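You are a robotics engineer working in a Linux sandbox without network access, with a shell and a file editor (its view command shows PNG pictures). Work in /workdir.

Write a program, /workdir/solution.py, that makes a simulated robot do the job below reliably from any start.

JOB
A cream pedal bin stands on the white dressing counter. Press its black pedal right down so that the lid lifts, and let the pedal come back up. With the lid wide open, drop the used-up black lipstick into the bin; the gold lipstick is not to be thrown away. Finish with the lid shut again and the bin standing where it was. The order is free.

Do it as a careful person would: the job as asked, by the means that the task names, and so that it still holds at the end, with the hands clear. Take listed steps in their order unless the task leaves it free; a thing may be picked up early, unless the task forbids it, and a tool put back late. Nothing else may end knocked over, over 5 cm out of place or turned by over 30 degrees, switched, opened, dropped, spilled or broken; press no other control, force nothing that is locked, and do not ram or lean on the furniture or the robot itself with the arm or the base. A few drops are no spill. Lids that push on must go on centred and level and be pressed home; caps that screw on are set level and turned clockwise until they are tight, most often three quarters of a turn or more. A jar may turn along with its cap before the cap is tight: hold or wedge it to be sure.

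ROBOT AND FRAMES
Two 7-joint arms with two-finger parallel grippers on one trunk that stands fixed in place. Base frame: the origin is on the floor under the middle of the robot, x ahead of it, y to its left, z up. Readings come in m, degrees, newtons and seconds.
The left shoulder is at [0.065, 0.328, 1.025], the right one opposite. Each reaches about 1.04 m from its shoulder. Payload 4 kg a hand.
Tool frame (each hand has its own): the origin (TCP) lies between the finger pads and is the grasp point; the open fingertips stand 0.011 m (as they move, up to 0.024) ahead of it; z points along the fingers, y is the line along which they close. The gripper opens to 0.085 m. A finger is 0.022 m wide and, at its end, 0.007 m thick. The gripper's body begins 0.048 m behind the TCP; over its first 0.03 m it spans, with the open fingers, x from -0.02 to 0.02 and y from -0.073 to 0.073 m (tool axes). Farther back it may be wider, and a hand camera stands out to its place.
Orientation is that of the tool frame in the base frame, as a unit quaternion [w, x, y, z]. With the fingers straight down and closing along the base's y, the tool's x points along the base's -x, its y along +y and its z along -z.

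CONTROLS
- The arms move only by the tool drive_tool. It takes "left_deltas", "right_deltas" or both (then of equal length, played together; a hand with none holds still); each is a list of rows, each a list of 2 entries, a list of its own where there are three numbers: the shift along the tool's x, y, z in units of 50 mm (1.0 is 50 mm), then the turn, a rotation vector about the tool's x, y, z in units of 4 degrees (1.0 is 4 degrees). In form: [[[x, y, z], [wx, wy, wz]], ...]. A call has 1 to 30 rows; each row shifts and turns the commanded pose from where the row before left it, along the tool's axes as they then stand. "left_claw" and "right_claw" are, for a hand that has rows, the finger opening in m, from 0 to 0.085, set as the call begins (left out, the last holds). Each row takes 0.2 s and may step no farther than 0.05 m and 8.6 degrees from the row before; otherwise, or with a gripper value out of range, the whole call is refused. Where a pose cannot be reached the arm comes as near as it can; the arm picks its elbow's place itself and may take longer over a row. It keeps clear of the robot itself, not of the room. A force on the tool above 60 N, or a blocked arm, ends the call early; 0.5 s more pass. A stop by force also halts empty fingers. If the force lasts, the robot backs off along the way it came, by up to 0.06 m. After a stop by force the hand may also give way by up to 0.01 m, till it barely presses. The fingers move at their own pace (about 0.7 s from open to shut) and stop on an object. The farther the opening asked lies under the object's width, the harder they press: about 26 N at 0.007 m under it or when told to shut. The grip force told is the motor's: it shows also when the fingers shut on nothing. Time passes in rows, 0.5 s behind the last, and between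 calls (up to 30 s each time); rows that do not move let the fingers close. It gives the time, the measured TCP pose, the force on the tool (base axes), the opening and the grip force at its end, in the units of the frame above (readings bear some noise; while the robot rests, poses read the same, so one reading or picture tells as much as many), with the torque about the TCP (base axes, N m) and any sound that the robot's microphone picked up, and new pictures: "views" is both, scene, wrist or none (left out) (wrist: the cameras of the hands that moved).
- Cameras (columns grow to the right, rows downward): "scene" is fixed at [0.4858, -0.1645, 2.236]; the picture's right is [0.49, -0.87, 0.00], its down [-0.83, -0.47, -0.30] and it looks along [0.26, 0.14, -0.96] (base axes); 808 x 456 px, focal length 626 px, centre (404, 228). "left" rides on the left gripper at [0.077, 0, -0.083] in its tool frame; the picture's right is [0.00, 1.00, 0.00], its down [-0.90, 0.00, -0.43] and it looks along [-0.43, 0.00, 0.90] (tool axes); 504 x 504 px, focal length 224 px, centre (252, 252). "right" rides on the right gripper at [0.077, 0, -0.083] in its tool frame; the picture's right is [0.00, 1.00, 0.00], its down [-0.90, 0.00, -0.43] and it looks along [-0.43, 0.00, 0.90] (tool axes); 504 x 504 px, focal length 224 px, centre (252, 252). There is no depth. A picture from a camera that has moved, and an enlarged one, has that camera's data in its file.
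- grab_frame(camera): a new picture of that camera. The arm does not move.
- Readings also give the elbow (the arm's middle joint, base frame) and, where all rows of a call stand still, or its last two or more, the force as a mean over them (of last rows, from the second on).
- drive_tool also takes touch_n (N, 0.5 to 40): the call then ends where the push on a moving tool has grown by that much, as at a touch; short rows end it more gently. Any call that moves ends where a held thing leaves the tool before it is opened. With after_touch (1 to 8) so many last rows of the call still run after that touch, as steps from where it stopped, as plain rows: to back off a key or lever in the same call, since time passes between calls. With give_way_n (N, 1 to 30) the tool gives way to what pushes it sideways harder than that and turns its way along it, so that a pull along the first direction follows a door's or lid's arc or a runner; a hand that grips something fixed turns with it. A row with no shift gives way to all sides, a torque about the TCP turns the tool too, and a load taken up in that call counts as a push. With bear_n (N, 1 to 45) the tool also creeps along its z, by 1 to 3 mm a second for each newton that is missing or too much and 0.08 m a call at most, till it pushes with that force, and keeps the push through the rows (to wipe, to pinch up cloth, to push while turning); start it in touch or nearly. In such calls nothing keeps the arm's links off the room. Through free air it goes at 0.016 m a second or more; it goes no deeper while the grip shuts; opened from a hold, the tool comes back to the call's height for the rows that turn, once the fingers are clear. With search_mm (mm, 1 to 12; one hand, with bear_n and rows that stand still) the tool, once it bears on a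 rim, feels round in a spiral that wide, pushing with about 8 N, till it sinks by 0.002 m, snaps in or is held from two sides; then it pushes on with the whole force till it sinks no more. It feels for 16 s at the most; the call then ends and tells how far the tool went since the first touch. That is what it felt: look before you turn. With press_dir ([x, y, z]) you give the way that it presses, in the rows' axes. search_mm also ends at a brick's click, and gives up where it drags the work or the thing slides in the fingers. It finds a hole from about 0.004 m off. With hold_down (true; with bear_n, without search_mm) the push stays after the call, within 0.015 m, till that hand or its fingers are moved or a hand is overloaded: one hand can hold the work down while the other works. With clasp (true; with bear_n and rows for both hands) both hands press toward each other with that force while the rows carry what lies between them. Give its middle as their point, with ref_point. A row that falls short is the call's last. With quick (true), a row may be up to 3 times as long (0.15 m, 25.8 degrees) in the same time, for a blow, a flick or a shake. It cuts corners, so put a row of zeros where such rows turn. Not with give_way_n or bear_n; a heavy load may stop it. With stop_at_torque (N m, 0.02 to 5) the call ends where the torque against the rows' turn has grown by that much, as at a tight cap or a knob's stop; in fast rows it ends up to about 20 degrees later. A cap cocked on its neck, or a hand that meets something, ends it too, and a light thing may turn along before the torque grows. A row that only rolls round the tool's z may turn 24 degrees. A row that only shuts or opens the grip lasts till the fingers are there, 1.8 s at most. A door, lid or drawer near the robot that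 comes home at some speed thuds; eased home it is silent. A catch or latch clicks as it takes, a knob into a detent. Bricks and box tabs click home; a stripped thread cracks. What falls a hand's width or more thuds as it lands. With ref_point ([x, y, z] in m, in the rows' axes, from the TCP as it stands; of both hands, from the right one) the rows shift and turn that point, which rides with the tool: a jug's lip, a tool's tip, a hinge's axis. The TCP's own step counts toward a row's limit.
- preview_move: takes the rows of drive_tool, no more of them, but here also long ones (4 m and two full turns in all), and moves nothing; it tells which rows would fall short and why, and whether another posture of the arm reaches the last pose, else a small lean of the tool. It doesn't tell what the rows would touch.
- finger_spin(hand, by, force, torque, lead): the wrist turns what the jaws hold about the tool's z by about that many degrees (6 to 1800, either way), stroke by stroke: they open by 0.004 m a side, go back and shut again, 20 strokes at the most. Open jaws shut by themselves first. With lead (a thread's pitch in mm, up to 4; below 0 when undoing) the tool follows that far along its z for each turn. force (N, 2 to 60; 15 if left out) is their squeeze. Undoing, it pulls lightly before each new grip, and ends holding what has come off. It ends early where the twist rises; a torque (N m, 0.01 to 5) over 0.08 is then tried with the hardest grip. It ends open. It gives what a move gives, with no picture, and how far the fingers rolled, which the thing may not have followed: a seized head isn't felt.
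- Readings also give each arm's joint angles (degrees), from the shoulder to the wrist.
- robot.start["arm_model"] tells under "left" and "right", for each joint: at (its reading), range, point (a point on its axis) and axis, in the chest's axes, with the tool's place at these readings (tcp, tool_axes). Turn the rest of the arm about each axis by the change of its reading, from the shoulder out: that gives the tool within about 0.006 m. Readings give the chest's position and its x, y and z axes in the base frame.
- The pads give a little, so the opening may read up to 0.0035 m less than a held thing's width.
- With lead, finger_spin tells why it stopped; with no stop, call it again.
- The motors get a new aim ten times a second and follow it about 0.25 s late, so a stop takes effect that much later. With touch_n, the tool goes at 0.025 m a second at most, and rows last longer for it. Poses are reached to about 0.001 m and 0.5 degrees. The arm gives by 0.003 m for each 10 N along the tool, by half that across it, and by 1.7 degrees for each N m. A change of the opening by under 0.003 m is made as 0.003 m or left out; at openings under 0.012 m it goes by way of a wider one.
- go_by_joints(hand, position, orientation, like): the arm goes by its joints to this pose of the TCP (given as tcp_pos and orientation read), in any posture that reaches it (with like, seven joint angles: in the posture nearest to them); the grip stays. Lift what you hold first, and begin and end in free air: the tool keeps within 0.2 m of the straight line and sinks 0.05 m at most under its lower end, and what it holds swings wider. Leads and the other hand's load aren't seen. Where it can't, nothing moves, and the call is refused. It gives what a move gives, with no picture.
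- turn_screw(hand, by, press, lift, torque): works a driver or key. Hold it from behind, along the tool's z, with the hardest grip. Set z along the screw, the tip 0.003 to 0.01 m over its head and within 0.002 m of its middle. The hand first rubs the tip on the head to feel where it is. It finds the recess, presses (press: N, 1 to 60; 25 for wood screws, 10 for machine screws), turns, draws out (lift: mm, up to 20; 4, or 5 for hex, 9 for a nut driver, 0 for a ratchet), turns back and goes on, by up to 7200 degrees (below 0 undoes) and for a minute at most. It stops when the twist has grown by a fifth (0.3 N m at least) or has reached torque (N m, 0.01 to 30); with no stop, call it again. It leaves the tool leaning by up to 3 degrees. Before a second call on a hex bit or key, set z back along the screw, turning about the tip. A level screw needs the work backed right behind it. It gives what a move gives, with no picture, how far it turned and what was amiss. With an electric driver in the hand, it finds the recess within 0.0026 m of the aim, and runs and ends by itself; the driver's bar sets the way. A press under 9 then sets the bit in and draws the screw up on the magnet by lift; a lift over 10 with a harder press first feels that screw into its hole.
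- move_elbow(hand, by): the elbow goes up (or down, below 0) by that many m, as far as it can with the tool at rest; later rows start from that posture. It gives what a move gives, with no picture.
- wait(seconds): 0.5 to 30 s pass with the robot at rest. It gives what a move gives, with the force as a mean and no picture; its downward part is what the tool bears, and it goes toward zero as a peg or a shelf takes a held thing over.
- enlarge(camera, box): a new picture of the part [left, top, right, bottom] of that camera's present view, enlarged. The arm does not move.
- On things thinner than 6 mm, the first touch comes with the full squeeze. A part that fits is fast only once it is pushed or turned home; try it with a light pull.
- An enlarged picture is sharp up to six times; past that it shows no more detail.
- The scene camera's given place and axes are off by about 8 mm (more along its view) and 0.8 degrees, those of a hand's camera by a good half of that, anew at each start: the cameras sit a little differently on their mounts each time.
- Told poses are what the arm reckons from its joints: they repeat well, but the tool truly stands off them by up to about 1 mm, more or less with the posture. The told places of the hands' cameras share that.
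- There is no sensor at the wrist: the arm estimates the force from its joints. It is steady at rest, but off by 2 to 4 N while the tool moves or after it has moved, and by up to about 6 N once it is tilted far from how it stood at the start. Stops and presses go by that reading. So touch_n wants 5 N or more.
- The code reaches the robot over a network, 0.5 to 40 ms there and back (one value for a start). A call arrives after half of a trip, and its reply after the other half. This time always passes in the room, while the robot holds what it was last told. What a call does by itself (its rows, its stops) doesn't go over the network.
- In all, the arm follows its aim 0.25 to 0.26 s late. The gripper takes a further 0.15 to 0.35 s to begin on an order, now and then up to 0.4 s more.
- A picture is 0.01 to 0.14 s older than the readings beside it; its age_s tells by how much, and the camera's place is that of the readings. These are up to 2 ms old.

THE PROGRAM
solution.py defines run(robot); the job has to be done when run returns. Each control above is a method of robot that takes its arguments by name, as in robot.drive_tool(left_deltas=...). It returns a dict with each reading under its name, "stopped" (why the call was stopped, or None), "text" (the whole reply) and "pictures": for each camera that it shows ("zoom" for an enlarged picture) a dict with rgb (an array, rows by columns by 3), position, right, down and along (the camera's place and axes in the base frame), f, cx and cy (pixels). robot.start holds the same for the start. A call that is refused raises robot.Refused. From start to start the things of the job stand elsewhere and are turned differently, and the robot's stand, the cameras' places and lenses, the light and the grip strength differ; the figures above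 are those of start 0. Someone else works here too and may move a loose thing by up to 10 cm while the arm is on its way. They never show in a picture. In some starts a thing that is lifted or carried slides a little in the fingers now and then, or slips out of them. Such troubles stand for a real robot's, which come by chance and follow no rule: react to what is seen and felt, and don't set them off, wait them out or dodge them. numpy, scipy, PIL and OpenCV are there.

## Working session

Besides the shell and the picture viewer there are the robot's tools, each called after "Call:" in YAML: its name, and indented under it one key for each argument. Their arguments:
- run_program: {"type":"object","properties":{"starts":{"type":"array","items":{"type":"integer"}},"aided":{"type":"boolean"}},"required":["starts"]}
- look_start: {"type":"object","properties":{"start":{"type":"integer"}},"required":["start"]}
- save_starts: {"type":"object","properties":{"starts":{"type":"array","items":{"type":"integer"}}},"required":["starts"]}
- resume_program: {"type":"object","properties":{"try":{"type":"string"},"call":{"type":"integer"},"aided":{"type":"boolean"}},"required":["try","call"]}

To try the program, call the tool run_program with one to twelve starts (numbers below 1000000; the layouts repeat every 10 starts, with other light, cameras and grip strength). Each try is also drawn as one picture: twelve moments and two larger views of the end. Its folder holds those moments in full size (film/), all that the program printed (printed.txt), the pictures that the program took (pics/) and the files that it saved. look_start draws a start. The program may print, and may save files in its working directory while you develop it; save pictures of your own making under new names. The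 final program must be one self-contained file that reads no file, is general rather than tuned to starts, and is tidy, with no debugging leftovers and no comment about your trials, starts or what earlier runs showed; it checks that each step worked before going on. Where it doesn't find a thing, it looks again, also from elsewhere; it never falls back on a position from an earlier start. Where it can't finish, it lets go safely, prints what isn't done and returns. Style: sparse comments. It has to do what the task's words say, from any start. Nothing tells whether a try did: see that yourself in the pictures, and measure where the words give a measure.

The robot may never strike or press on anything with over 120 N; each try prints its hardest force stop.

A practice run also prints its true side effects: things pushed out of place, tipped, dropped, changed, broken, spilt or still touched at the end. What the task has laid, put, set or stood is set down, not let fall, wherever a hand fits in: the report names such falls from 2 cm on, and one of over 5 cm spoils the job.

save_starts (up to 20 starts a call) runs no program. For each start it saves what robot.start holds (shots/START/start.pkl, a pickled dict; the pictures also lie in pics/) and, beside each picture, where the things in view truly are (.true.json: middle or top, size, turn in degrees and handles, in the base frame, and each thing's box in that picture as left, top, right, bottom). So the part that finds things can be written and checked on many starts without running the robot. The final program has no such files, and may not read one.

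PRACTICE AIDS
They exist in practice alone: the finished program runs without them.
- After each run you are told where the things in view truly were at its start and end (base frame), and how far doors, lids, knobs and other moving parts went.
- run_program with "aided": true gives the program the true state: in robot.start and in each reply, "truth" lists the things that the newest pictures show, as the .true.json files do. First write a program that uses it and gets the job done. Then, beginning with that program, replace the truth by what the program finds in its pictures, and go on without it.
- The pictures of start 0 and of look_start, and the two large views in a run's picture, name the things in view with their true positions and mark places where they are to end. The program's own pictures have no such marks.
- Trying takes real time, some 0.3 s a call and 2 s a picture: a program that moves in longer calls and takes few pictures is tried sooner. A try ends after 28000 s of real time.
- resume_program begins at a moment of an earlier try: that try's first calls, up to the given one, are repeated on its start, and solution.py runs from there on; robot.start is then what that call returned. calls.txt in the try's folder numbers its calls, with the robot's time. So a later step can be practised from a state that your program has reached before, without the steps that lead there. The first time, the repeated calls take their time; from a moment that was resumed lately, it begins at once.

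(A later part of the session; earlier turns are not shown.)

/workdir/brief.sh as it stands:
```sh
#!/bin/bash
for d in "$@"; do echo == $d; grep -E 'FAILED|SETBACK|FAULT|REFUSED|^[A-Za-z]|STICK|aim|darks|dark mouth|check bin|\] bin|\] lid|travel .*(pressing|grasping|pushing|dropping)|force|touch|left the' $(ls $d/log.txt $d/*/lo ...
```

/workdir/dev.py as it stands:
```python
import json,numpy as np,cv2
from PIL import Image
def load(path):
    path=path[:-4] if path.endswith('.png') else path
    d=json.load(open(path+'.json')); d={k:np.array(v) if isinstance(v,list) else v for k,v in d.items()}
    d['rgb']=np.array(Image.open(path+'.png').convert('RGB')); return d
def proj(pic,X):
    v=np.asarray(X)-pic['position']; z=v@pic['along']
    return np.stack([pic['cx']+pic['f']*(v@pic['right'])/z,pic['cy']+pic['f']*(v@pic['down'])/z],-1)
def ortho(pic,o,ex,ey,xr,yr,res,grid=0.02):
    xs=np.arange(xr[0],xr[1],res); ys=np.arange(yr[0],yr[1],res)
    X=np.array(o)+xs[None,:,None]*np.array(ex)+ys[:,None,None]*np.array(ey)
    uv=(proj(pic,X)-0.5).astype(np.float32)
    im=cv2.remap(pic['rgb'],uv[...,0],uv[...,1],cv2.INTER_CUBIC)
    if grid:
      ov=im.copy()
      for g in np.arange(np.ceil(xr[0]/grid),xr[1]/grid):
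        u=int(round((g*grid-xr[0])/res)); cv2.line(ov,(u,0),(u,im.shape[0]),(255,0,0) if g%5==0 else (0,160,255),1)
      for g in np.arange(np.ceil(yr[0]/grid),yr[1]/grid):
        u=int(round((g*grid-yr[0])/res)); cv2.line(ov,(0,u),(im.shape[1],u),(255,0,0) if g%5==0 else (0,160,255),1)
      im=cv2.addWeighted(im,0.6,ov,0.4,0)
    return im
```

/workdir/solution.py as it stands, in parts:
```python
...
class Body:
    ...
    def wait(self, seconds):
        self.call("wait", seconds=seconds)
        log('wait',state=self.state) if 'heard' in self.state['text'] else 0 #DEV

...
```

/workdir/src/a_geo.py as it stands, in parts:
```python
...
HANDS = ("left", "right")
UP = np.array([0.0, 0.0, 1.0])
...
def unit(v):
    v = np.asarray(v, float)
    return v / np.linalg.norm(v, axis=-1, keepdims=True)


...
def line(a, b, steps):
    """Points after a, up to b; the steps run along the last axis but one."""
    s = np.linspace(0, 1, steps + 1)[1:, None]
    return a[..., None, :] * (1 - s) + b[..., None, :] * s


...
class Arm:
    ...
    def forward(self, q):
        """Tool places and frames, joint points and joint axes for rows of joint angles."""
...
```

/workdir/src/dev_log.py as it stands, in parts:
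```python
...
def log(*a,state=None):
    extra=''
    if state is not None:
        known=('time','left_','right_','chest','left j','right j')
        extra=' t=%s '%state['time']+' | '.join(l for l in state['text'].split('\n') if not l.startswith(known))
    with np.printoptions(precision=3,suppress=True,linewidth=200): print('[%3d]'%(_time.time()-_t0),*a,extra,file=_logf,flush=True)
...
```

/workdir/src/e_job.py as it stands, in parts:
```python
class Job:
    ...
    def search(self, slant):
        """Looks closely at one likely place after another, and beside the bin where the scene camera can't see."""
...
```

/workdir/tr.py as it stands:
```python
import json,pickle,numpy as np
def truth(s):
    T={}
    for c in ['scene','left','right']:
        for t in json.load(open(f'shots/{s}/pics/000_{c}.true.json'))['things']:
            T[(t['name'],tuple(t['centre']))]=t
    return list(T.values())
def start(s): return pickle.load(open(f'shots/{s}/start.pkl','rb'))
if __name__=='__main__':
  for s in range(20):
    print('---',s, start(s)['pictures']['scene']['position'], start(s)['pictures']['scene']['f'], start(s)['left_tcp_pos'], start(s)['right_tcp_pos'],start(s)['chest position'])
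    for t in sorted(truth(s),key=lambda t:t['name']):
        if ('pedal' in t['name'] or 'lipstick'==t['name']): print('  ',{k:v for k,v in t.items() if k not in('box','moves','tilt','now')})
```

View /workdir/runs/015_start5/film.png

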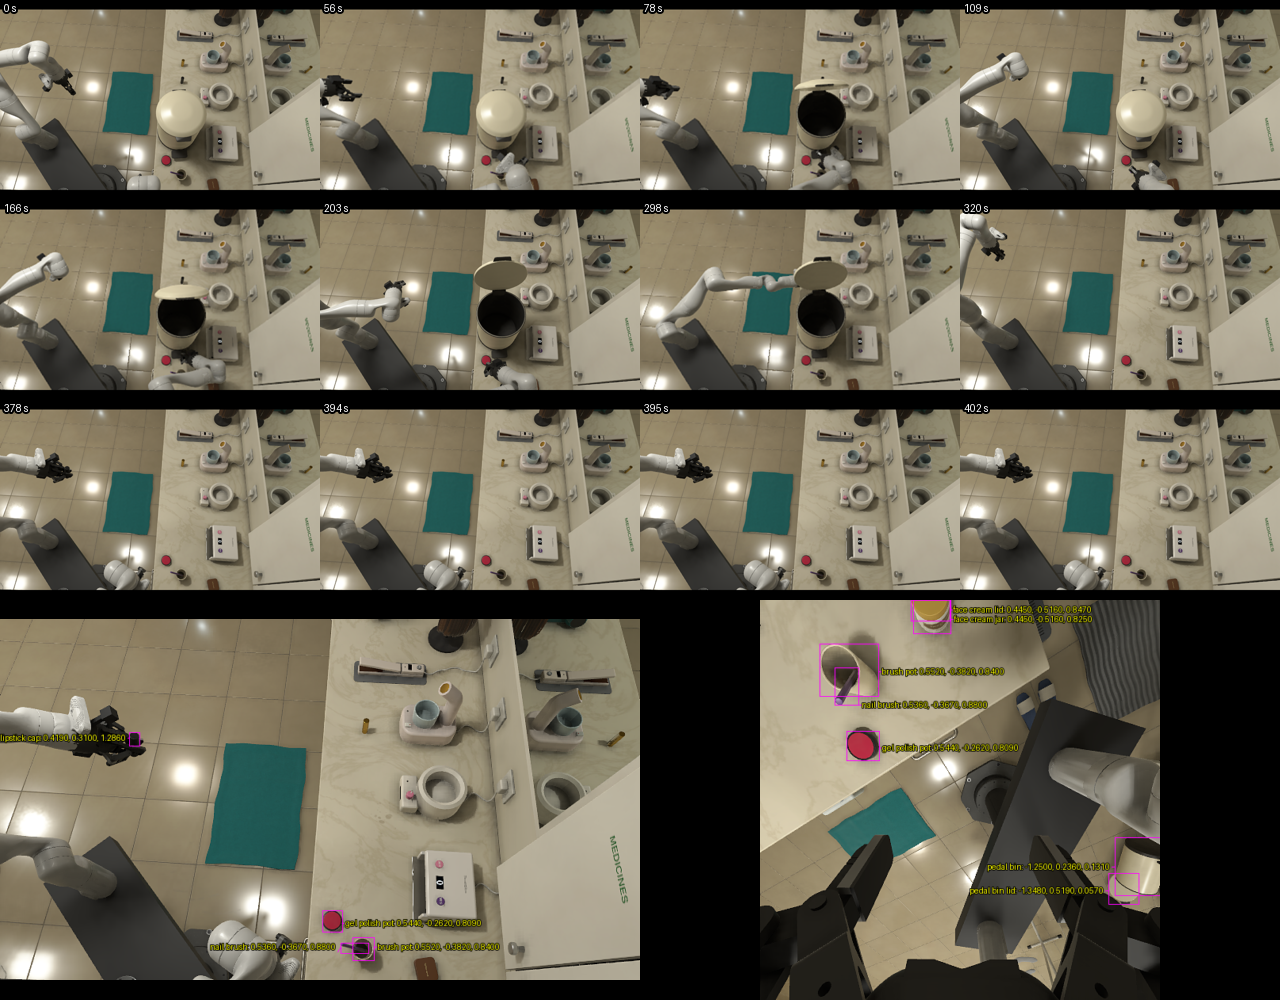

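```bash
cd /workdir && grep -E 'FAULT|SETBACK|FAILED|REFUSED|\] bin|check bin|counter|plan (pressing|pushing|grasping|dropping)|travel .*(pressing|pushing|grasping|dropping)|heard:|dark' runs/015_start9/log.txt | sed 's/np.float64//g; s/\([0-9]\.[0-9][0-9][0-9]\)[0-9]*/\1/g' | cut -c1-150
```

```text
[ 90] bin [ 0.663 -0.269  5.293] [ 0.666 -0.267  5.353] ((0.815), (0.818)) 
[102] counter [ 0.707 -0.707  0.   ] 0.545 
[111] FAULT short push 
[121]    plan pressing left cost 157.9 bias 4.2 awk 0.0 gap -0.080 tilt 69 
[135]    plan pressing right cost 5.2 bias 0.9 awk 0.0 gap 0.015 tilt 29 
[136]    plan pushing_lid left cost 113.8 bias 2.2 awk 0.0 gap -0.009 tilt 126 
[136] SETBACK opening the lid out of reach 
[238] bin [ 0.666 -0.267  5.306] [ 0.666 -0.267  5.351] ((0.817), (0.818)) 
[245] counter [ 0.707 -0.707  0.   ] 0.545 
[257]    plan pressing left cost 157.6 bias 4.2 awk 0.0 gap -0.081 tilt 69 
[265]    plan pressing right cost 4.8 bias 1.0 awk 0.0 gap 0.017 tilt 32 
[267]    plan pushing_lid left cost 111.6 bias 4.3 awk 0.0 gap 0.003 tilt 126 
[267] SETBACK opening the lid out of reach 
[358] bin [ 0.666 -0.267  5.305] [ 0.665 -0.267  5.351] ((0.814), (0.818)) 
[366] counter [ 0.707 -0.707  0.   ] 0.545 
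[377]    plan pressing left cost 158.2 bias 4.2 awk 0.0 gap -0.079 tilt 69 
[384]    plan pressing right cost 5.4 bias 0.8 awk 0.0 gap 0.016 tilt 29 
[385]    plan pushing_lid left cost 13.2 bias 7.2 awk 0.0 gap 0.012 tilt 126 
[441] travel right pressing cost 18.5 3 
[454] check bin [-0.     0.    -0.013] -0.005 
[478] shift right [-0.    -0.    -0.002] [0.752, -0.403, 0.847] [-2.9, 1.8, 10.9] [-0.21, 0.23, 0.32] 0.0 None  t=164.0 heard: click
[486]    plan pushing_lid left cost 14.6 bias 8.0 awk 0.0 gap 0.011 tilt 86 
[500] travel left pushing_lid cost 14.6 3 
[616] shift right [0.001 0.001 0.092] [0.752, -0.401, 0.920] [0.0, -0.2, -0.4] [0.12, -0.22, -0.16] 0.0 None  t=202.3 heard: thud
[630] dark mouth 0.0 
[630] SETBACK opening the lid the lid did not stay open 
[677] bin [ 0.665 -0.265  5.292] [ 0.666 -0.266  5.335] ((0.823), (0.818)) 
[684] counter [ 0.707 -0.707  0.   ] 0.544 
[693]    plan pressing left cost 156.9 bias 4.2 awk 0.0 gap -0.076 tilt 69 
[702]    plan pressing right cost 4.4 bias 1.4 awk 0.0 gap 0.020 tilt 33 
[704]    plan pushing_lid left cost 9.0 bias 5.4 awk 0.0 gap 0.019 tilt 88 
[770] travel right pressing cost 13.5 2 
[781] check bin [-0.     0.001 -0.016] 0.015 
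[815] shift right [-0.    -0.    -0.002] [0.738, -0.410, 0.846] [-4.8, 1.2, 10.7] [-0.01, 0.03, 0.12] 0.0 None  t=265.3 heard: click
[830]    plan pushing_lid left cost 8.7 bias 4.6 awk 0.0 gap 0.016 tilt 90 
[830] travel left pushing_lid cost 8.7 3 
[953] dark mouth 0.993 
[1005] FAULT moved 
[1010]    plan grasping left cost 5.8 bias 1.2 awk 0.0 gap 0.012 tilt 72 
[1015]    plan grasping left cost 5.7 bias 2.2 awk 0.0 gap 0.019 tilt 68 
[1016]    plan dropping left cost 5.3 bias 3.1 awk 0.0 gap 0.029 tilt 97 
[1021]    plan grasping right cost 6.1 bias 1.0 awk 0.0 gap 0.013 tilt 54 
[1026]    plan grasping right cost 6.1 bias 2.5 awk 0.0 gap 0.019 tilt 61 
[1027]    plan dropping right cost 0.6 bias -0.1 awk 0.0 gap 0.048 tilt 28 
[1098] travel right grasping cost 6.1 4 
[1121] REFUSED go_by_joints it found no way there; nothing moved 
[1121] TRAVEL FAILED not there 
[1126]    plan grasping right cost 5.5 bias 2.3 awk 0.0 gap 0.019 tilt 58 
[1127] travel right grasping cost 5.5 4 
[1189] SETBACK dropping the black lipstick into the bin the lipstick is not where it was 
[1194] TRAVEL FAILED no path 
[1196] TRAVEL FAILED no path 
[1290]    plan grasping left cost 3.9 bias 1.3 awk 0.0 gap 0.022 tilt 71 
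[1294]    plan grasping left cost 4.0 bias 2.4 awk 0.0 gap 0.030 tilt 66 
[1295]    plan dropping left cost 5.0 bias 3.0 awk 0.0 gap 0.032 tilt 93 
[1299]    plan grasping right cost 9.4 bias 2.3 awk 0.7 gap 0.009 tilt 57 
[1302]    plan grasping right cost 8.2 bias 2.4 awk 0.0 gap 0.013 tilt 57 
[1303]    plan dropping right cost 0.7 bias -0.1 awk 0.0 gap 0.045 tilt 28 
[1357] travel right grasping cost 8.2 4 
[1428] travel right dropping cost 0.7 3 
[1466] darks [(1.0), (1.0)] 
[1466] FAULT lid shut 
[1466] travel right grasping cost 8.2 3 
[1530] SETBACK dropping the black lipstick into the bin fake lid shut 
[1531] dark mouth 0.987 
[1600]    plan grasping left cost 3.9 bias 1.4 awk 0.0 gap 0.025 tilt 69 
[1605]    plan grasping left cost 4.3 bias 2.5 awk 0.0 gap 0.029 tilt 64 
[1605]    plan dropping left cost 5.1 bias 2.8 awk 0.0 gap 0.034 tilt 97 
[1609]    plan grasping right cost 9.9 bias 3.3 awk 0.0 gap 0.008 tilt 60 
[1613]    plan grasping right cost 8.6 bias 2.5 awk 0.0 gap 0.009 tilt 60 
[1613]    plan dropping right cost 0.7 bias -0.2 awk 0.0 gap 0.043 tilt 27 
[1668] travel left grasping cost 3.9 3 
[1731] travel left dropping cost 5.1 4 
[1743] REFUSED go_by_joints it found no way there; nothing moved 
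[1743] TRAVEL FAILED not there 
[1743]    plan dropping left cost 4.8 bias 2.9 awk 0.0 gap 0.034 tilt 97 
[1744] travel left dropping cost 4.8 4 
[1767] REFUSED go_by_joints it found no way there; nothing moved 
[1767] TRAVEL FAILED not there 
[1767]    plan dropping left cost 5.4 bias 2.4 awk 0.0 gap 0.025 tilt 97 
[1767] travel left dropping cost 5.4 3 
[1775] REFUSED go_by_joints it found no way there; nothing moved 
[1775] TRAVEL FAILED not there 
[1775]    plan dropping left cost 5.5 bias 1.9 awk 0.0 gap 0.029 tilt 97 
[1775] travel left dropping cost 5.5 3 
[1778] REFUSED go_by_joints it found no way there; nothing moved 
[1778] TRAVEL FAILED not there 
[1778]    plan dropping left cost 6.0 bias 2.8 awk 0.0 gap 0.029 tilt 97 
[1778] travel left dropping cost 6.0 3 
[1780] REFUSED go_by_joints it found no way there; nothing moved 
[1780] TRAVEL FAILED not there 
[1780] travel left grasping cost 3.9 4 
[1855] SETBACK dropping the black lipstick into the bin no free way for the arm 
[1887]    plan grasping left cost 3.6 bias 1.1 awk 0.0 gap 0.025 tilt 66 
[1891]    plan grasping left cost 3.6 bias 2.2 awk 0.0 gap 0.030 tilt 67 
[1892]    plan dropping left cost 5.3 bias 2.9 awk 0.0 gap 0.029 tilt 97 
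[1895]    plan grasping right cost 9.0 bias 2.1 awk 0.0 gap 0.008 tilt 55 
[1899]    plan grasping right cost 8.7 bias 3.0 awk 0.0 gap 0.011 tilt 56 
[1900]    plan dropping right cost 0.7 bias -0.0 awk 0.0 gap 0.046 tilt 29 
[1959] travel left grasping cost 3.6 2 
[2006] travel left dropping cost 5.3 4 
[2023] REFUSED go_by_joints it found no way there; nothing moved 
[2023] TRAVEL FAILED not there 
[2024]    plan dropping left cost 5.3 bias 2.2 awk 0.0 gap 0.027 tilt 97 
[2024] travel left dropping cost 5.3 4 
[2027] REFUSED go_by_joints it found no way there; nothing moved 
[2027] TRAVEL FAILED not there 
[2028]    plan dropping left cost 4.6 bias 3.0 awk 0.0 gap 0.037 tilt 97 
[2028] travel left dropping cost 4.6 4 
[2036] REFUSED go_by_joints it found no way there; nothing moved 
[2036] TRAVEL FAILED not there 
[2036]    plan dropping left cost 5.1 bias 2.7 awk 0.0 gap 0.031 tilt 94 
[2036] travel left dropping cost 5.1 3 
[2039] REFUSED go_by_joints it found no way there; nothing moved 
[2039] TRAVEL FAILED not there 
[2039]    plan dropping left cost 5.1 bias 2.5 awk 0.0 gap 0.029 tilt 94 
[2040] travel left dropping cost 5.1 3 
[2042] REFUSED go_by_joints it found no way there; nothing moved 
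[2042] TRAVEL FAILED not there 
[2042] travel left grasping cost 3.6 3 
[2099] SETBACK dropping the black lipstick into the bin no free way for the arm 
[2132]    plan grasping left cost 3.4 bias 1.1 awk 0.0 gap 0.024 tilt 68 
[2137]    plan grasping left cost 3.9 bias 2.8 awk 0.0 gap 0.033 tilt 71 
[2138]    plan dropping left cost 5.6 bias 3.4 awk 0.0 gap 0.030 tilt 97 
[2142]    plan grasping right cost 9.1 bias 2.6 awk 0.0 gap 0.009 tilt 55 
[2147]    plan grasping right cost 8.8 bias 2.8 awk 0.0 gap 0.014 tilt 63 
[2147]    plan dropping right cost 0.8 bias 0.0 awk 0.0 gap 0.048 tilt 30 
[2204] travel left grasping cost 3.4 2 
[2269] travel left dropping cost 5.6 4 
[2330] darks [None, (0.986)] 
[2337] grip left 0.045 0.045  t=747.8 heard: thud
[2343]    plan pushing_lid left cost 0.7 bias 0.2 awk 0.0 gap 0.050 tilt 91 
[2344]    plan pushing_lid right cost 0.6 bias 0.1 awk 0.0 gap 0.051 tilt 46 
[2392] travel right pushing_lid cost 0.6 3 
[2441] shift right [ 0.041 -0.055 -0.006] [0.600, -0.221, 1.365] [-1.2, 0.7, 0.0] [-0.14, -0.31, -0.12] 0.0 None  t=782.4 heard: thud
[2465] dark mouth 0.0 
```

View /workdir/runs/015_start9/film.png

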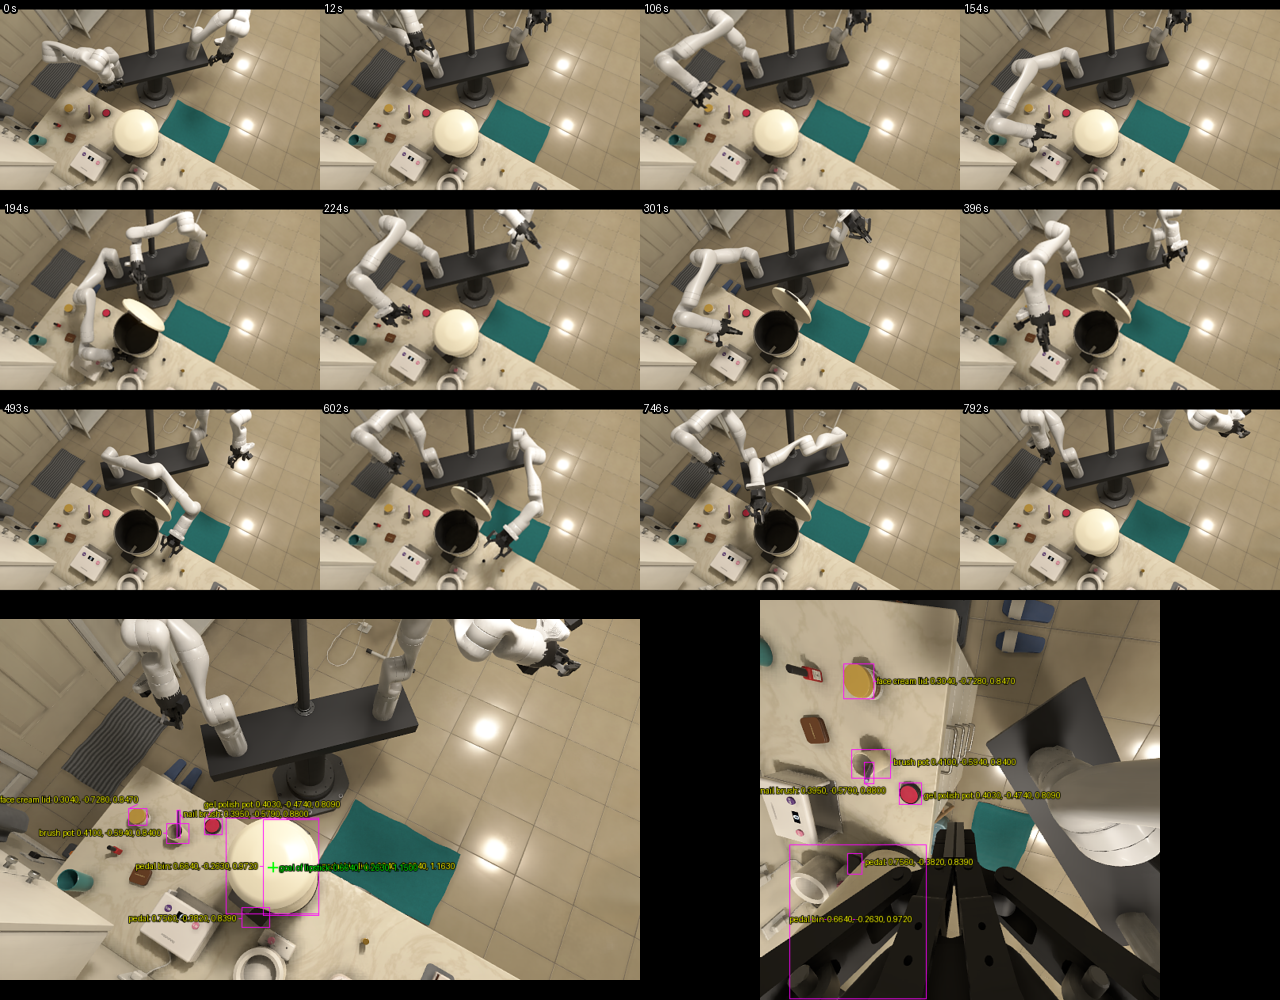

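```bash
cd /workdir && cat > t23.py <<'E'
exec(open('vis.py').read())
def nums(s): return np.array([float(x) for x in s.split()])
rows=[]
for f in sorted(glob.glob('runs/01[1-9]_*/printed.txt')+glob.glob('runs/0[1-9][0-9]_*/log.txt')):
    s=int(f.split('start')[1].split('/')[0]); b=None
    txt=open(f).read()
    if 'swing' not in txt: continue
    st=start(s%10); chest,axes=np.array(st['chest position']),np.array(st['chest axes'])
    arms={h:Arm(st['arm_model'][h],chest,axes) for h in HANDS}
    for l in txt.split('\n'):
        m=re.search(r'(?:REFUSED|refused from/to) (left|right) \[(.*?)\] \[(.*?)\]',l)
        if m: rows.append((0,s,m[1],arms[m[1]],np.radians(nums(m[2])),np.radians(nums(m[3]))))
        m=re.search(r'swing (left|right) \[(.*?)\] off \[(.*?)\]',l)
        if m: rows.append((1,s,m[1],arms[m[1]],np.radians(nums(m[2])+nums(m[3])),np.radians(nums(m[2]))))
def swivel(arm,q):
    P=arm.forward(q[None])[2][0]-arm.shoulder; ax=unit(P[5]); a=unit(np.cross(ax,P[3])); b=unit(np.cross(ax,UP))
    return np.degrees(np.arctan2(np.cross(b,a)@ax,a@b))
print(np.degrees(rows[0][3].low),np.degrees(rows[0][3].high))
for ok,s,h,arm,a,g in rows:
    if not ok:
        p,R,P,_=arm.forward(line(a,g,12)); p0=arm.forward(a[None])[0][0]
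        sag=line(p0,p[-1],12)-p
        print(s,h,np.degrees(a).round().astype(int),np.degrees(g).round().astype(int),'sw %.0f>%.0f'%(swivel(arm,a),swivel(arm,g)),p[-1].round(2),'dev %.2f sink %.2f reach %.3f'%(np.linalg.norm(sag,axis=1).max(),min(p0[2],p[-1,2])-p[:,2].min(),np.linalg.norm(P[-1,5]-arm.shoulder)))
ok=[(h,swivel(arm,g),swivel(arm,a),np.degrees(g[3]),np.degrees(g[5])) for o,s,h,arm,a,g in rows if o]
print(len(ok))
for h in HANDS:
    v=np.array([r[1:] for r in ok if r[0]==h]); print(h,np.percentile(v,[0,2,10,50,90,98,100],axis=0).T.round())
E
python t23.py
```

```text
[-175. -126. -175.    2. -175. -117. -175.] [175. 126. 175. 145. 175. 117. 175.]
51 left [   3   34  -26   34   16   79 -107] [ 25  34 -24  45  28  55 -29] sw -23>-20 [ 0.71 -0.08  1.25] dev 0.02 sink 0.00 reach 0.681
51 left [-19  46 -50  28 -28  64  10] [-17  70 -53  36 -60  50  13] sw -46>-52 [0.9  0.13 1.23] dev 0.02 sink 0.00 reach 0.703
51 left [-22  42 -11  48 -65  61  24] [-10  51 -15  56 -99  54  23] sw -11>-14 [0.87 0.13 1.25] dev 0.01 sink 0.00 reach 0.655
56 right [  73   34   65   68    8   86 -134] [  72   44   20   44   38   75 -123] sw -40>-14 [0.56 0.17 1.16] dev 0.03 sink -0.00 reach 0.686
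58 left [ 80   0  26  89  65  83 138] [ 67  37   9  72 107  64 148] sw -0>5 [ 0.62 -0.16  1.32] dev 0.06 sink 0.00 reach 0.595
1 left [   6   31  -68   44 -118  -48  -34] [   0   39  -64   43 -104  -25  -22] sw -49>-51 [0.81 0.01 1.49] dev 0.01 sink -0.00 reach 0.685
1 left [   6   31  -68   44 -118  -48  -34] [  -3   39  -60   44 -110  -18  -14] sw -49>-47 [0.83 0.03 1.49] dev 0.01 sink -0.00 reach 0.683
9 right [ 36  27  50  29  26  74 -75] [ 40  40  41  22  36  43 -35] sw -32>-30 [ 0.81 -0.13  1.55] dev 0.02 sink -0.01 reach 0.719
9 left [ 24  52  -6  26 -63  16  71] [ 35  50   2  16 -76 -15  72] sw -9>-4 [ 0.82 -0.1   1.56] dev 0.02 sink -0.02 reach 0.724
9 left [ 70  49  44  16 -33  28  57] [ 67  55  20  23 -56 -15  73] sw 36>15 [ 0.54 -0.46  1.46] dev 0.04 sink -0.00 reach 0.718
9 left [ 74  50  54  17 -41  26  35] [ 73  55  42  26 -73 -10  62] sw 46>35 [ 0.53 -0.47  1.45] dev 0.03 sink 0.00 reach 0.715
9 left [ 74  50  54  17 -41  26  35] [ 72  62  53  17 -69  -1  37] sw 46>46 [ 0.5  -0.53  1.4 ] dev 0.02 sink 0.00 reach 0.725
9 left [ 74  50  54  17 -41  26  35] [ 74  60  41  19 -51  -7  28] sw 46>35 [ 0.46 -0.54  1.42] dev 0.02 sink 0.00 reach 0.723
9 left [ 40  40  18  32 -93   5  92] [  70   31   32   17 -108  -20   95] sw 11>22 [ 0.46 -0.19  1.81] dev 0.03 sink -0.03 reach 0.726
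9 left [ 40  40  18  32 -93   5  92] [ 45  42 -26  16 -98 -25  99] sw 11>-27 [ 0.67 -0.22  1.62] dev 0.03 sink -0.01 reach 0.724
9 left [ 42  46  31  16 -78   9  76] [  71   47   14   16 -114  -25   72] sw 22>8 [ 0.49 -0.41  1.56] dev 0.04 sink 0.00 reach 0.726
9 left [ 42  46  31  16 -78   9  76] [ 66  47  36  16 -55   1 102] sw 22>28 [ 0.5  -0.4   1.61] dev 0.02 sink -0.00 reach 0.726
9 left [ 42  46  31  16 -78   9  76] [  73   51   33   16 -118  -29   98] sw 22>26 [ 0.53 -0.39  1.53] dev 0.04 sink 0.00 reach 0.726
698
left [[-58. -52. -40.  -3.  26.  42.  55.]
 [-60. -52. -40.  -3.  26.  44.  55.]
 [ 16.  16.  34.  71. 101. 106. 113.]
 [-99. -72.  10.  75.  98. 103. 104.]]
right [[-54. -50. -35.  -4.  22.  53.  64.]
 [-52. -48. -37.  -3.  23.  54.  64.]
 [ 16.  16.  31.  76.  94. 104. 106.]
 [-38.  28.  52.  83.  98. 100. 103.]]
```

```bash
cd /workdir; grep -n -i 'refus' runs/015_start9/calls.txt runs/012_start51/calls.txt runs/012_start56/calls.txt | cut -c1-260 | head -20; sed -n 1,3p runs/012_start51/calls.txt | cut -c1-200; grep -B2 REFUSED runs/012_start51/printed.txt | cut -c1-150;  grep -B6 REFUSED runs/015_start9/log.txt | grep -E 'swing|REF' | cut -c1-150 | head -24
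```

```text
1 1.8 s drive_tool
2 3.4 s drive_tool
3 3.5 s grab_frame
[424] travel left dropping cost 1.3 3 
[430] swing left [   1.   34.  -31.   35.   19.   79. -109.] off [ 1. -0.  5. -0. -4. -0.  1.] awk 0.0 0.0208 None  t=135.0 
[431] REFUSED left [   3.   34.  -26.   34.   16.   79. -107.] [ 25.  34. -24.  45.  28.  55. -29.] 
--
[506] swing left [ -5.  44. -54.  33.   1.  64.  11.] off [ 0. -0.  1. -0. -1.  0.  0.] awk 0.0 0.0 None  t=155.6 
[512] swing left [-19.  46. -51.  28. -28.  64.  10.] off [ 0. -0.  0. -0. -0.  0. -0.] awk 0.0 0.0 None  t=157.8 
[512] REFUSED left [-19.  46. -50.  28. -28.  64.  10.] [-17.  70. -53.  36. -60.  50.  13.] 
--
[523] swing left [-34.  33.  -5.  39. -33.  69.  26.] off [-0.  0. -1. -0.  1. -0. -0.] awk 0.0 0.0 None  t=162.1 
[530] swing left [-22.  42. -10.  47. -66.  62.  24.] off [-0. -0. -0.  0.  0. -0. -0.] awk 0.4 0.0 None  t=164.4 
[530] REFUSED left [-22.  42. -11.  48. -65.  61.  24.] [-10.  51. -15.  56. -99.  54.  23.] 
[1106] swing right [-38.   3.  13.  77.  15.  91. -21.] off [-1.  0. -1. -0. -0.  0. -0.] [0.2412, -0.6728, 1.2029] 0.0 None  t=348.7 
[1110] swing right [-13.  11.  26.  61.  18.  85. -39.] off [-0.  0. -0.  0.  0. -0. -0.] [0.402, -0.697, 1.2797] 0.0 None  t=350.4 
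[1117] swing right [ 11.  19.  38.  45.  22.  79. -57.] off [-0. -0. -0.  0.  0.  0.  0.] [0.5676, -0.6133, 1.3866] 0.0 None  t=353.0 
[1121] swing right [ 36.  27.  51.  29.  25.  73. -75.] off [-0. -0. -1. -0.  1.  0. -0.] [0.6716, -0.3994, 1.5194] 0.0 None  t=354.8 
[1121] REFUSED go_by_joints it found no way there; nothing moved 
[1742] swing left [ 23.  52.  -6.  26. -63.  16.  71.] off [ 0. -0. -0.  0. -0. -1.  1.] [0.8719, -0.1428, 1.3753] 0.0203 None  t=566.7 
[1743] REFUSED go_by_joints it found no way there; nothing moved 
[1756] swing left [ 42.  43.  28.  16. -69.   9.  41.] off [-0.  0. -1. -0.  3. -0. -2.] [0.7157, -0.1883, 1.6285] 0.0203 None  t=570.7 
[1767] swing left [ 70.  49.  45.  16. -35.  27.  58.] off [-0. -0. -1. -0.  2.  0. -1.] [0.489, -0.4658, 1.4499] 0.0203 None  t=573.8 
[1767] REFUSED go_by_joints it found no way there; nothing moved 
[1775] swing left [ 74.  50.  56.  16. -43.  27.  35.] off [ 0. -0. -3.  1.  3. -1.  0.] [0.4642, -0.4768, 1.4596] 0.0203 None  t=576.3 
[1775] REFUSED go_by_joints it found no way there; nothing moved 
[1778] REFUSED go_by_joints it found no way there; nothing moved 
[1780] REFUSED go_by_joints it found no way there; nothing moved 
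[2017] swing left [ 14.  50.  15.  48. -84.  33.  89.] off [-1. -0. -3. -0.  2. -1. -0.] [0.9309, 0.0629, 1.1757] 0.0203 None  t=655.0 
[2023] swing left [ 41.  40.  22.  32. -95.   6.  92.] off [-1. -0. -4. -0.  2. -1.  1.] [0.7686, -0.1651, 1.5399] 0.0203 None  t=657.2 
[2023] REFUSED go_by_joints it found no way there; nothing moved 
[2027] REFUSED go_by_joints it found no way there; nothing moved 
[2035] swing left [ 43.  46.  35.  16. -84.  10.  79.] off [-1. -0. -4. -0.  6. -1. -3.] [0.7296, -0.2119, 1.5934] 0.0203 None  t=660.5 
[2036] REFUSED go_by_joints it found no way there; nothing moved 
[2039] REFUSED go_by_joints it found no way there; nothing moved 
[2042] REFUSED go_by_joints it found no way there; nothing moved 
```

```bash
cd /workdir && grep -E ' (135\.0|157\.8|164\.4) s' runs/012_start51/calls.txt; grep -E ' (576\.3|566\.7|657\.2) s' runs/015_start9/calls.txt; cp solution.py keep_dev.py
cat > x_ref.py <<'E'
def run(robot):
    st=robot.start
    chest,axes=np.array(st['chest position']),np.array(st['chest axes'])
    import pickle
    model=st.get('arm_model')
    arm=Arm(model['left'],chest,axes)
    q0=np.radians(st['left_joint angles'])
    goals=np.radians([[25,34,-24,45,28,55,-29],[-17,70,-53,36,-60,50,13],[73,55,42,26,-73,-10,62]])
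    g=goals[np.argmin(np.abs(goals-q0)[:,:4].sum(1))]
    print(np.degrees(q0).round(),np.degrees(g).round())
    for s in (0.25,0.5,0.75,1.0):
        q=q0+(g-q0)*s
        p,R=arm.forward(q[None])[:2]
        o=np.roll(Rotation.from_matrix(R[0]).as_quat(),1).tolist()
        for like in (np.degrees(q).tolist(),):
            try:
                r=robot.go_by_joints(hand='left',position=p[0].tolist(),orientation=o,like=like)
                print(s,'ok',(np.array(r['left_joint angles'])-np.degrees(q)).round(),r['stopped'],r['time'])
            except robot.Refused as e:
                print(s,'refused',e)
                r=robot.wait(seconds=0.5)
                Rn=Rotation.from_quat(np.roll(r['left_orientation'],-1)).as_matrix()
                row=[[((p[0]-r['left_tcp_pos'])@Rn/0.05).tolist(),(np.degrees(Rotation.from_matrix(Rn.T@R[0]).as_rotvec())/4).tolist()]]
                print('   ',robot.preview_move(left_deltas=row)['text'][:400])
E
cat src/a_geo.py x_ref.py > solution.py
```

```text
63 135.0 s go_by_joints
75 157.8 s go_by_joints
77 164.4 s go_by_joints
210 566.7 s go_by_joints
213 576.3 s go_by_joints
244 657.2 s go_by_joints
```

```bash
cd /workdir && python - <<'E'
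import pickle,json,numpy as np
st=pickle.load(open('shots/1/start.pkl','rb'))
m=json.dumps(st['arm_model'],default=lambda a:np.asarray(a).tolist())
s=open('x_ref.py').read().replace("model=st.get('arm_model')","model="+m)
open('x_ref.py','w').write(s)
E
cat src/a_geo.py x_ref.py > solution.py; python -m py_compile solution.py
```

```text
(no output)
```

Call:
resume_program:
  try: "012_start51"
  call: 63

```text
start 51: the program crashed; ended at 135 s after 0 calls; force stops 0; side effects: lipstick is still touched; lipstick/cap is still touched; picture: runs/016_start51/film.png
truly, at the start (base frame, m): pedal middle [0.557, -0.077, 0.839], turned to -0.0 degrees (shut 0.0, open 6.0); pedal bin lid middle [0.706, -0.073, 1.163], turned to -0.0 degrees (shut 0.0, open 94.0); lipstick middle [0.75, 0.14, 0.825], turned 0.0 degrees; pedal bin middle [0.707, -0.073, 0.972], turned -89.0 degrees; gel polish pot middle [0.67, -0.4, 0.809], turned 0.0 degrees
truly, at the end (base frame, m): pedal middle [0.557, -0.077, 0.839], turned to -0.0 degrees (shut 0.0, open 6.0); pedal bin lid middle [0.855, -0.069, 1.274], turned to 94.0 degrees (shut 0.0, open 94.0); lipstick middle [0.737, 0.175, 1.234], turned -33.0 degrees; pedal bin middle [0.707, -0.073, 0.972], turned -89.0 degrees; lipstick cap middle [0.723, 0.17, 1.255], turned -33.0 degrees; lipstick cap middle [0.75, 0.28, 0.85], turned 0.0 degrees; facial steamer switch middle [0.894, 0.27, 0.873], turned to -0.0 degrees (shut 0.0, open 14.0); lipstick middle [0.75, 0.28, 0.825], turned 0.0 degrees
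truly, parts that move: pedal turns from 0 (shut) to 6 (open) degrees: -0 at the start, -0 to 6.5 on the way, -0 at the end; pedal bin lid turns from 0 (shut) to 94 (open) degrees: -0 at the start, -0 to 94 on the way, 94 at the end; medicine cabinet tablet door turns from 0 (shut) to 110 (open) degrees: 0 at the start, 0 to 0 on the way, 0 at the end; facial steamer switch turns from 0 (shut) to 14 (open) degrees: -0 at the start, -0 to -0 on the way, -0 at the end; straightener arm turns from 0 (shut) to 11 (open) degrees: 11 at the start, 11 to 11 on the way, 11 at the end; hair straightener on button slides from 0 (shut) to 3 (open) mm: -0 at the start, -0 to -0 on the way, -0 at the end; nail lamp short timer button slides from 0 (shut) to 3 (open) mm: -0 at the start, -0 to -0 on the way, -0 at the end
Traceback (most recent call last):
  File "solution.py", line 234, in run
    model={"left": {"at": [-106.61, -14.62, -83.4, 89.82, -14.57, 91.79, -157.12], "range": [[-175.0, 175.0], [-126.0, 126.0], [-175.0, 175.0], [2.0, 145.0], [-175.0, 175.0], [-117.0, 117.0], [-175.0, 175.0]], "point": [[0.06, 0.33, -0.1284], [0.0549, 0.3285, 0.0], [0.0639, 0.2757, 0.2036], [0.0816, 0.2192, 0.4055], [0.2758, 0.2948, 0.4106], [0.3734, 0.3359, 0.414], [0.3736, 0.3357, 0.2466]], "axis": [[0.0, 0.0, -1.0], [-0.9583, -0.2859, 0.0], [0.0722, -0.2419, 0.9676], [-0.385, 0.8882, 0.2508], [0.9203, 0.3899, 0.0321], [-0.3901, 0.9208, -0.0007], [0.0011, -0.0003, -1.0]], "slides": [false, false, false, false, false, false, false], "tcp": [0.3738, 0.3357, 0.1045], "tool_axes": [[-1.0, -0.0013, -0.0011], [-0.0013, 1.0, -0.0003], [0.0011, -0.0003, -1.0]]}, "right": {"at": [-109.79, -22.05, -76.27, 89.87, -21.49, 95.23, -147.57], "range": [[-175.0, 175.0], [-126.0, 126.0], [-175.0, 175.0], [2.0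, 145.0], [-175.0, 175.0], [-117.0, 117.0], [-175.0, 175.0]], "point": [[0.06, -0.33, -0.1284], [0.0549, -0.3282, 0.0], [0.0757, -0.2517, 0.195], [0.1058, -0.1725, 0.3877], [0.2842, -0.2791, 0.4044], [0.3733, -0.3357, 0.414], [0.3734, -0.3355, 0.2466]], "axis": [[0.0, 0.0, 1.0], [0.941, -0.3385, 0.0], [-0.1271, -0.3532, -0.9269], [0.5281, 0.7669, -0.3647], [-0.8399, 0.535, -0.0913], [0.5372, 0.8434, 0.0002], [-0.0002, -0.0001, 1.0]], "slides": [false, false, false, false, false, false, false], "tcp": [0.3734, -0.3355, 0.1045], "tool_axes": [[-1.0, 0.0011, -0.0002], [0.0011, 1.0, 0.0001], [0.0002, 0.0001, -1.0]]}}
                                                                                                                                                                                                                                                                                                                                                                                                                                                                                                                                                                                                                ^^^^^
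NameError: name 'false' is not defined. Did you mean: 'False'?
```

Call:
resume_program:
  try: "012_start51"
  call: 75

```text
start 51: the program crashed; ended at 158 s after 0 calls; force stops 0; side effects: none; picture: runs/017_start51/film.png
truly, at the start (base frame, m): pedal middle [0.557, -0.077, 0.839], turned to -0.0 degrees (shut 0.0, open 6.0); pedal bin lid middle [0.706, -0.073, 1.163], turned to -0.0 degrees (shut 0.0, open 94.0); lipstick middle [0.75, 0.14, 0.825], turned 0.0 degrees; pedal bin middle [0.707, -0.073, 0.972], turned -89.0 degrees; gel polish pot middle [0.67, -0.4, 0.809], turned 0.0 degrees
truly, at the end (base frame, m): pedal middle [0.557, -0.077, 0.839], turned to -0.0 degrees (shut 0.0, open 6.0); pedal bin lid middle [0.855, -0.069, 1.274], turned to 94.0 degrees (shut 0.0, open 94.0); lipstick middle [0.699, -0.078, 0.835], turned -137.0 degrees; pedal bin middle [0.707, -0.073, 0.972], turned -89.0 degrees
truly, parts that move: pedal turns from 0 (shut) to 6 (open) degrees: -0 at the start, -0 to -0 on the way, -0 at the end; pedal bin lid turns from 0 (shut) to 94 (open) degrees: -0 at the start, -0 to 94 on the way, 94 at the end; facial steamer switch turns from 0 (shut) to 14 (open) degrees: -0 at the start, -0 to -0 on the way, -0 at the end; wax warmer dial turns from 0 (shut) to 120 (open) degrees: 0 at the start, 0 to 0 on the way, 0 at the end
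Traceback (most recent call last):
  File "solution.py", line 234, in run
    model={"left": {"at": [-106.61, -14.62, -83.4, 89.82, -14.57, 91.79, -157.12], "range": [[-175.0, 175.0], [-126.0, 126.0], [-175.0, 175.0], [2.0, 145.0], [-175.0, 175.0], [-117.0, 117.0], [-175.0, 175.0]], "point": [[0.06, 0.33, -0.1284], [0.0549, 0.3285, 0.0], [0.0639, 0.2757, 0.2036], [0.0816, 0.2192, 0.4055], [0.2758, 0.2948, 0.4106], [0.3734, 0.3359, 0.414], [0.3736, 0.3357, 0.2466]], "axis": [[0.0, 0.0, -1.0], [-0.9583, -0.2859, 0.0], [0.0722, -0.2419, 0.9676], [-0.385, 0.8882, 0.2508], [0.9203, 0.3899, 0.0321], [-0.3901, 0.9208, -0.0007], [0.0011, -0.0003, -1.0]], "slides": [false, false, false, false, false, false, false], "tcp": [0.3738, 0.3357, 0.1045], "tool_axes": [[-1.0, -0.0013, -0.0011], [-0.0013, 1.0, -0.0003], [0.0011, -0.0003, -1.0]]}, "right": {"at": [-109.79, -22.05, -76.27, 89.87, -21.49, 95.23, -147.57], "range": [[-175.0, 175.0], [-126.0, 126.0], [-175.0, 175.0], [2.0, 145.0], [-175.0, 175.0], [-117.0, 117.0], [-175.0, 175.0]], "point": [[0.06, -0.33, -0.1284], [0.0549, -0.3282, 0.0], [0.0757, -0.2517, 0.195], [0.1058, -0.1725, 0.3877], [0.2842, -0.2791, 0.4044], [0.3733, -0.3357, 0.414], [0.3734, -0.3355, 0.2466]], "axis": [[0.0, 0.0, 1.0], [0.941, -0.3385, 0.0], [-0.1271, -0.3532, -0.9269], [0.5281, 0.7669, -0.3647], [-0.8399, 0.535, -0.0913], [0.5372, 0.8434, 0.0002], [-0.0002, -0.0001, 1.0]], "slides": [false, false, false, false, false, false, false], "tcp": [0.3734, -0.3355, 0.1045], "tool_axes": [[-1.0, 0.0011, -0.0002], [0.0011, 1.0, 0.0001], [0.0002, 0.0001, -1.0]]}}
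                                                                                                                                                                                                                                                                                                                                                                                                                                                                                                                                                                                                                ^^^^^
NameError: name 'false' is not defined. Did you mean: 'False'?
```

```bash
cd /workdir && sed -i 's/false/False/g' x_ref.py && cat src/a_geo.py x_ref.py > solution.py; python -m py_compile solution.py
```

```text
(no output)
```

Call:
resume_program:
  try: "012_start51"
  call: 63

```text
start 51: the program ran to its end; ended at 142 s after 4 calls; force stops 0; side effects: lipstick is still touched; lipstick/cap is still touched; picture: runs/018_start51/film.png
truly, at the start (base frame, m): pedal middle [0.557, -0.077, 0.839], turned to -0.0 degrees (shut 0.0, open 6.0); pedal bin lid middle [0.706, -0.073, 1.163], turned to -0.0 degrees (shut 0.0, open 94.0); lipstick middle [0.75, 0.14, 0.825], turned 0.0 degrees; pedal bin middle [0.707, -0.073, 0.972], turned -89.0 degrees; gel polish pot middle [0.67, -0.4, 0.809], turned 0.0 degrees
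truly, at the end (base frame, m): pedal middle [0.557, -0.077, 0.839], turned to -0.0 degrees (shut 0.0, open 6.0); pedal bin lid middle [0.855, -0.069, 1.274], turned to 94.0 degrees (shut 0.0, open 94.0); lipstick middle [0.721, -0.085, 1.242], turned -122.0 degrees; pedal bin middle [0.707, -0.073, 0.972], turned -89.0 degrees; lipstick cap middle [0.699, -0.076, 1.251], turned -122.0 degrees; wax warmer dial middle [0.9, 0.01, 0.86], turned to 0.0 degrees (shut 0.0, open 120.0)
truly, parts that move: pedal turns from 0 (shut) to 6 (open) degrees: -0 at the start, -0 to -0 on the way, -0 at the end; pedal bin lid turns from 0 (shut) to 94 (open) degrees: -0 at the start, -0 to 94 on the way, 94 at the end; facial steamer switch turns from 0 (shut) to 14 (open) degrees: -0 at the start, -0 to -0 on the way, -0 at the end; wax warmer dial turns from 0 (shut) to 120 (open) degrees: 0 at the start, 0 to 0 on the way, 0 at the end
[   3.   34.  -26.   34.   16.   79. -107.] [ 25.  34. -24.  45.  28.  55. -29.]
0.25 ok [-0. -0.  0.  1. -0. -1. -0.] None 136.7
0.5 ok [-1.  0. -2. -0.  2.  0. -1.] None 138.4
0.75 ok [-1. -0. -2.  1.  2. -0. -1.] None 140.2
1.0 ok [-1.  0. -2. -0.  2.  1. -1.] None 141.8
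```

Call:
resume_program:
  try: "012_start51"
  call: 75

```text
start 51: the program ran to its end; ended at 163 s after 4 calls; force stops 0; side effects: none; picture: runs/019_start51/film.png
truly, at the start (base frame, m): pedal middle [0.557, -0.077, 0.839], turned to -0.0 degrees (shut 0.0, open 6.0); pedal bin lid middle [0.706, -0.073, 1.163], turned to -0.0 degrees (shut 0.0, open 94.0); lipstick middle [0.75, 0.14, 0.825], turned 0.0 degrees; pedal bin middle [0.707, -0.073, 0.972], turned -89.0 degrees; gel polish pot middle [0.67, -0.4, 0.809], turned 0.0 degrees
truly, at the end (base frame, m): pedal middle [0.557, -0.077, 0.839], turned to -0.0 degrees (shut 0.0, open 6.0); pedal bin lid middle [0.855, -0.069, 1.274], turned to 94.0 degrees (shut 0.0, open 94.0); lipstick middle [0.699, -0.078, 0.835], turned -137.0 degrees; pedal bin middle [0.707, -0.073, 0.972], turned -89.0 degrees; facial steamer switch middle [0.894, 0.27, 0.873], turned to -0.0 degrees (shut 0.0, open 14.0); wax warmer dial middle [0.9, 0.01, 0.86], turned to 0.0 degrees (shut 0.0, open 120.0); facial steamer middle [0.97, 0.3, 0.931], turned -90.0 degrees; wax warmer middle [0.977, 0.03, 0.847], turned -90.0 degrees; wax warmer plug middle [1.188, 0.03, 0.92], turned -90.0 degrees; lipstick cap middle [0.75, 0.28, 0.85], turned 0.0 degrees; facial steamer plug middle [1.188, 0.3, 0.92], turned -90.0 degrees
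truly, parts that move: pedal turns from 0 (shut) to 6 (open) degrees: -0 at the start, -0 to -0 on the way, -0 at the end; pedal bin lid turns from 0 (shut) to 94 (open) degrees: -0 at the start, -0 to 94 on the way, 94 at the end; facial steamer switch turns from 0 (shut) to 14 (open) degrees: -0 at the start, -0 to -0 on the way, -0 at the end; wax warmer dial turns from 0 (shut) to 120 (open) degrees: 0 at the start, 0 to 0 on the way, 0 at the end
[-18.  46. -51.  27. -27.  65.   9.] [-17.  70. -53.  36. -60.  50.  13.]
0.25 ok [-0. -0.  0.  0. -0. -0.  0.] None 159.3
0.5 ok [ 0. -0.  1. -0. -0.  0.  0.] None 160.4
0.75 ok [-0.  0. -0.  0. -0. -0.  0.] None 161.5
1.0 ok [ 0.  0.  0. -0. -1.  0.  0.] None 162.7
```

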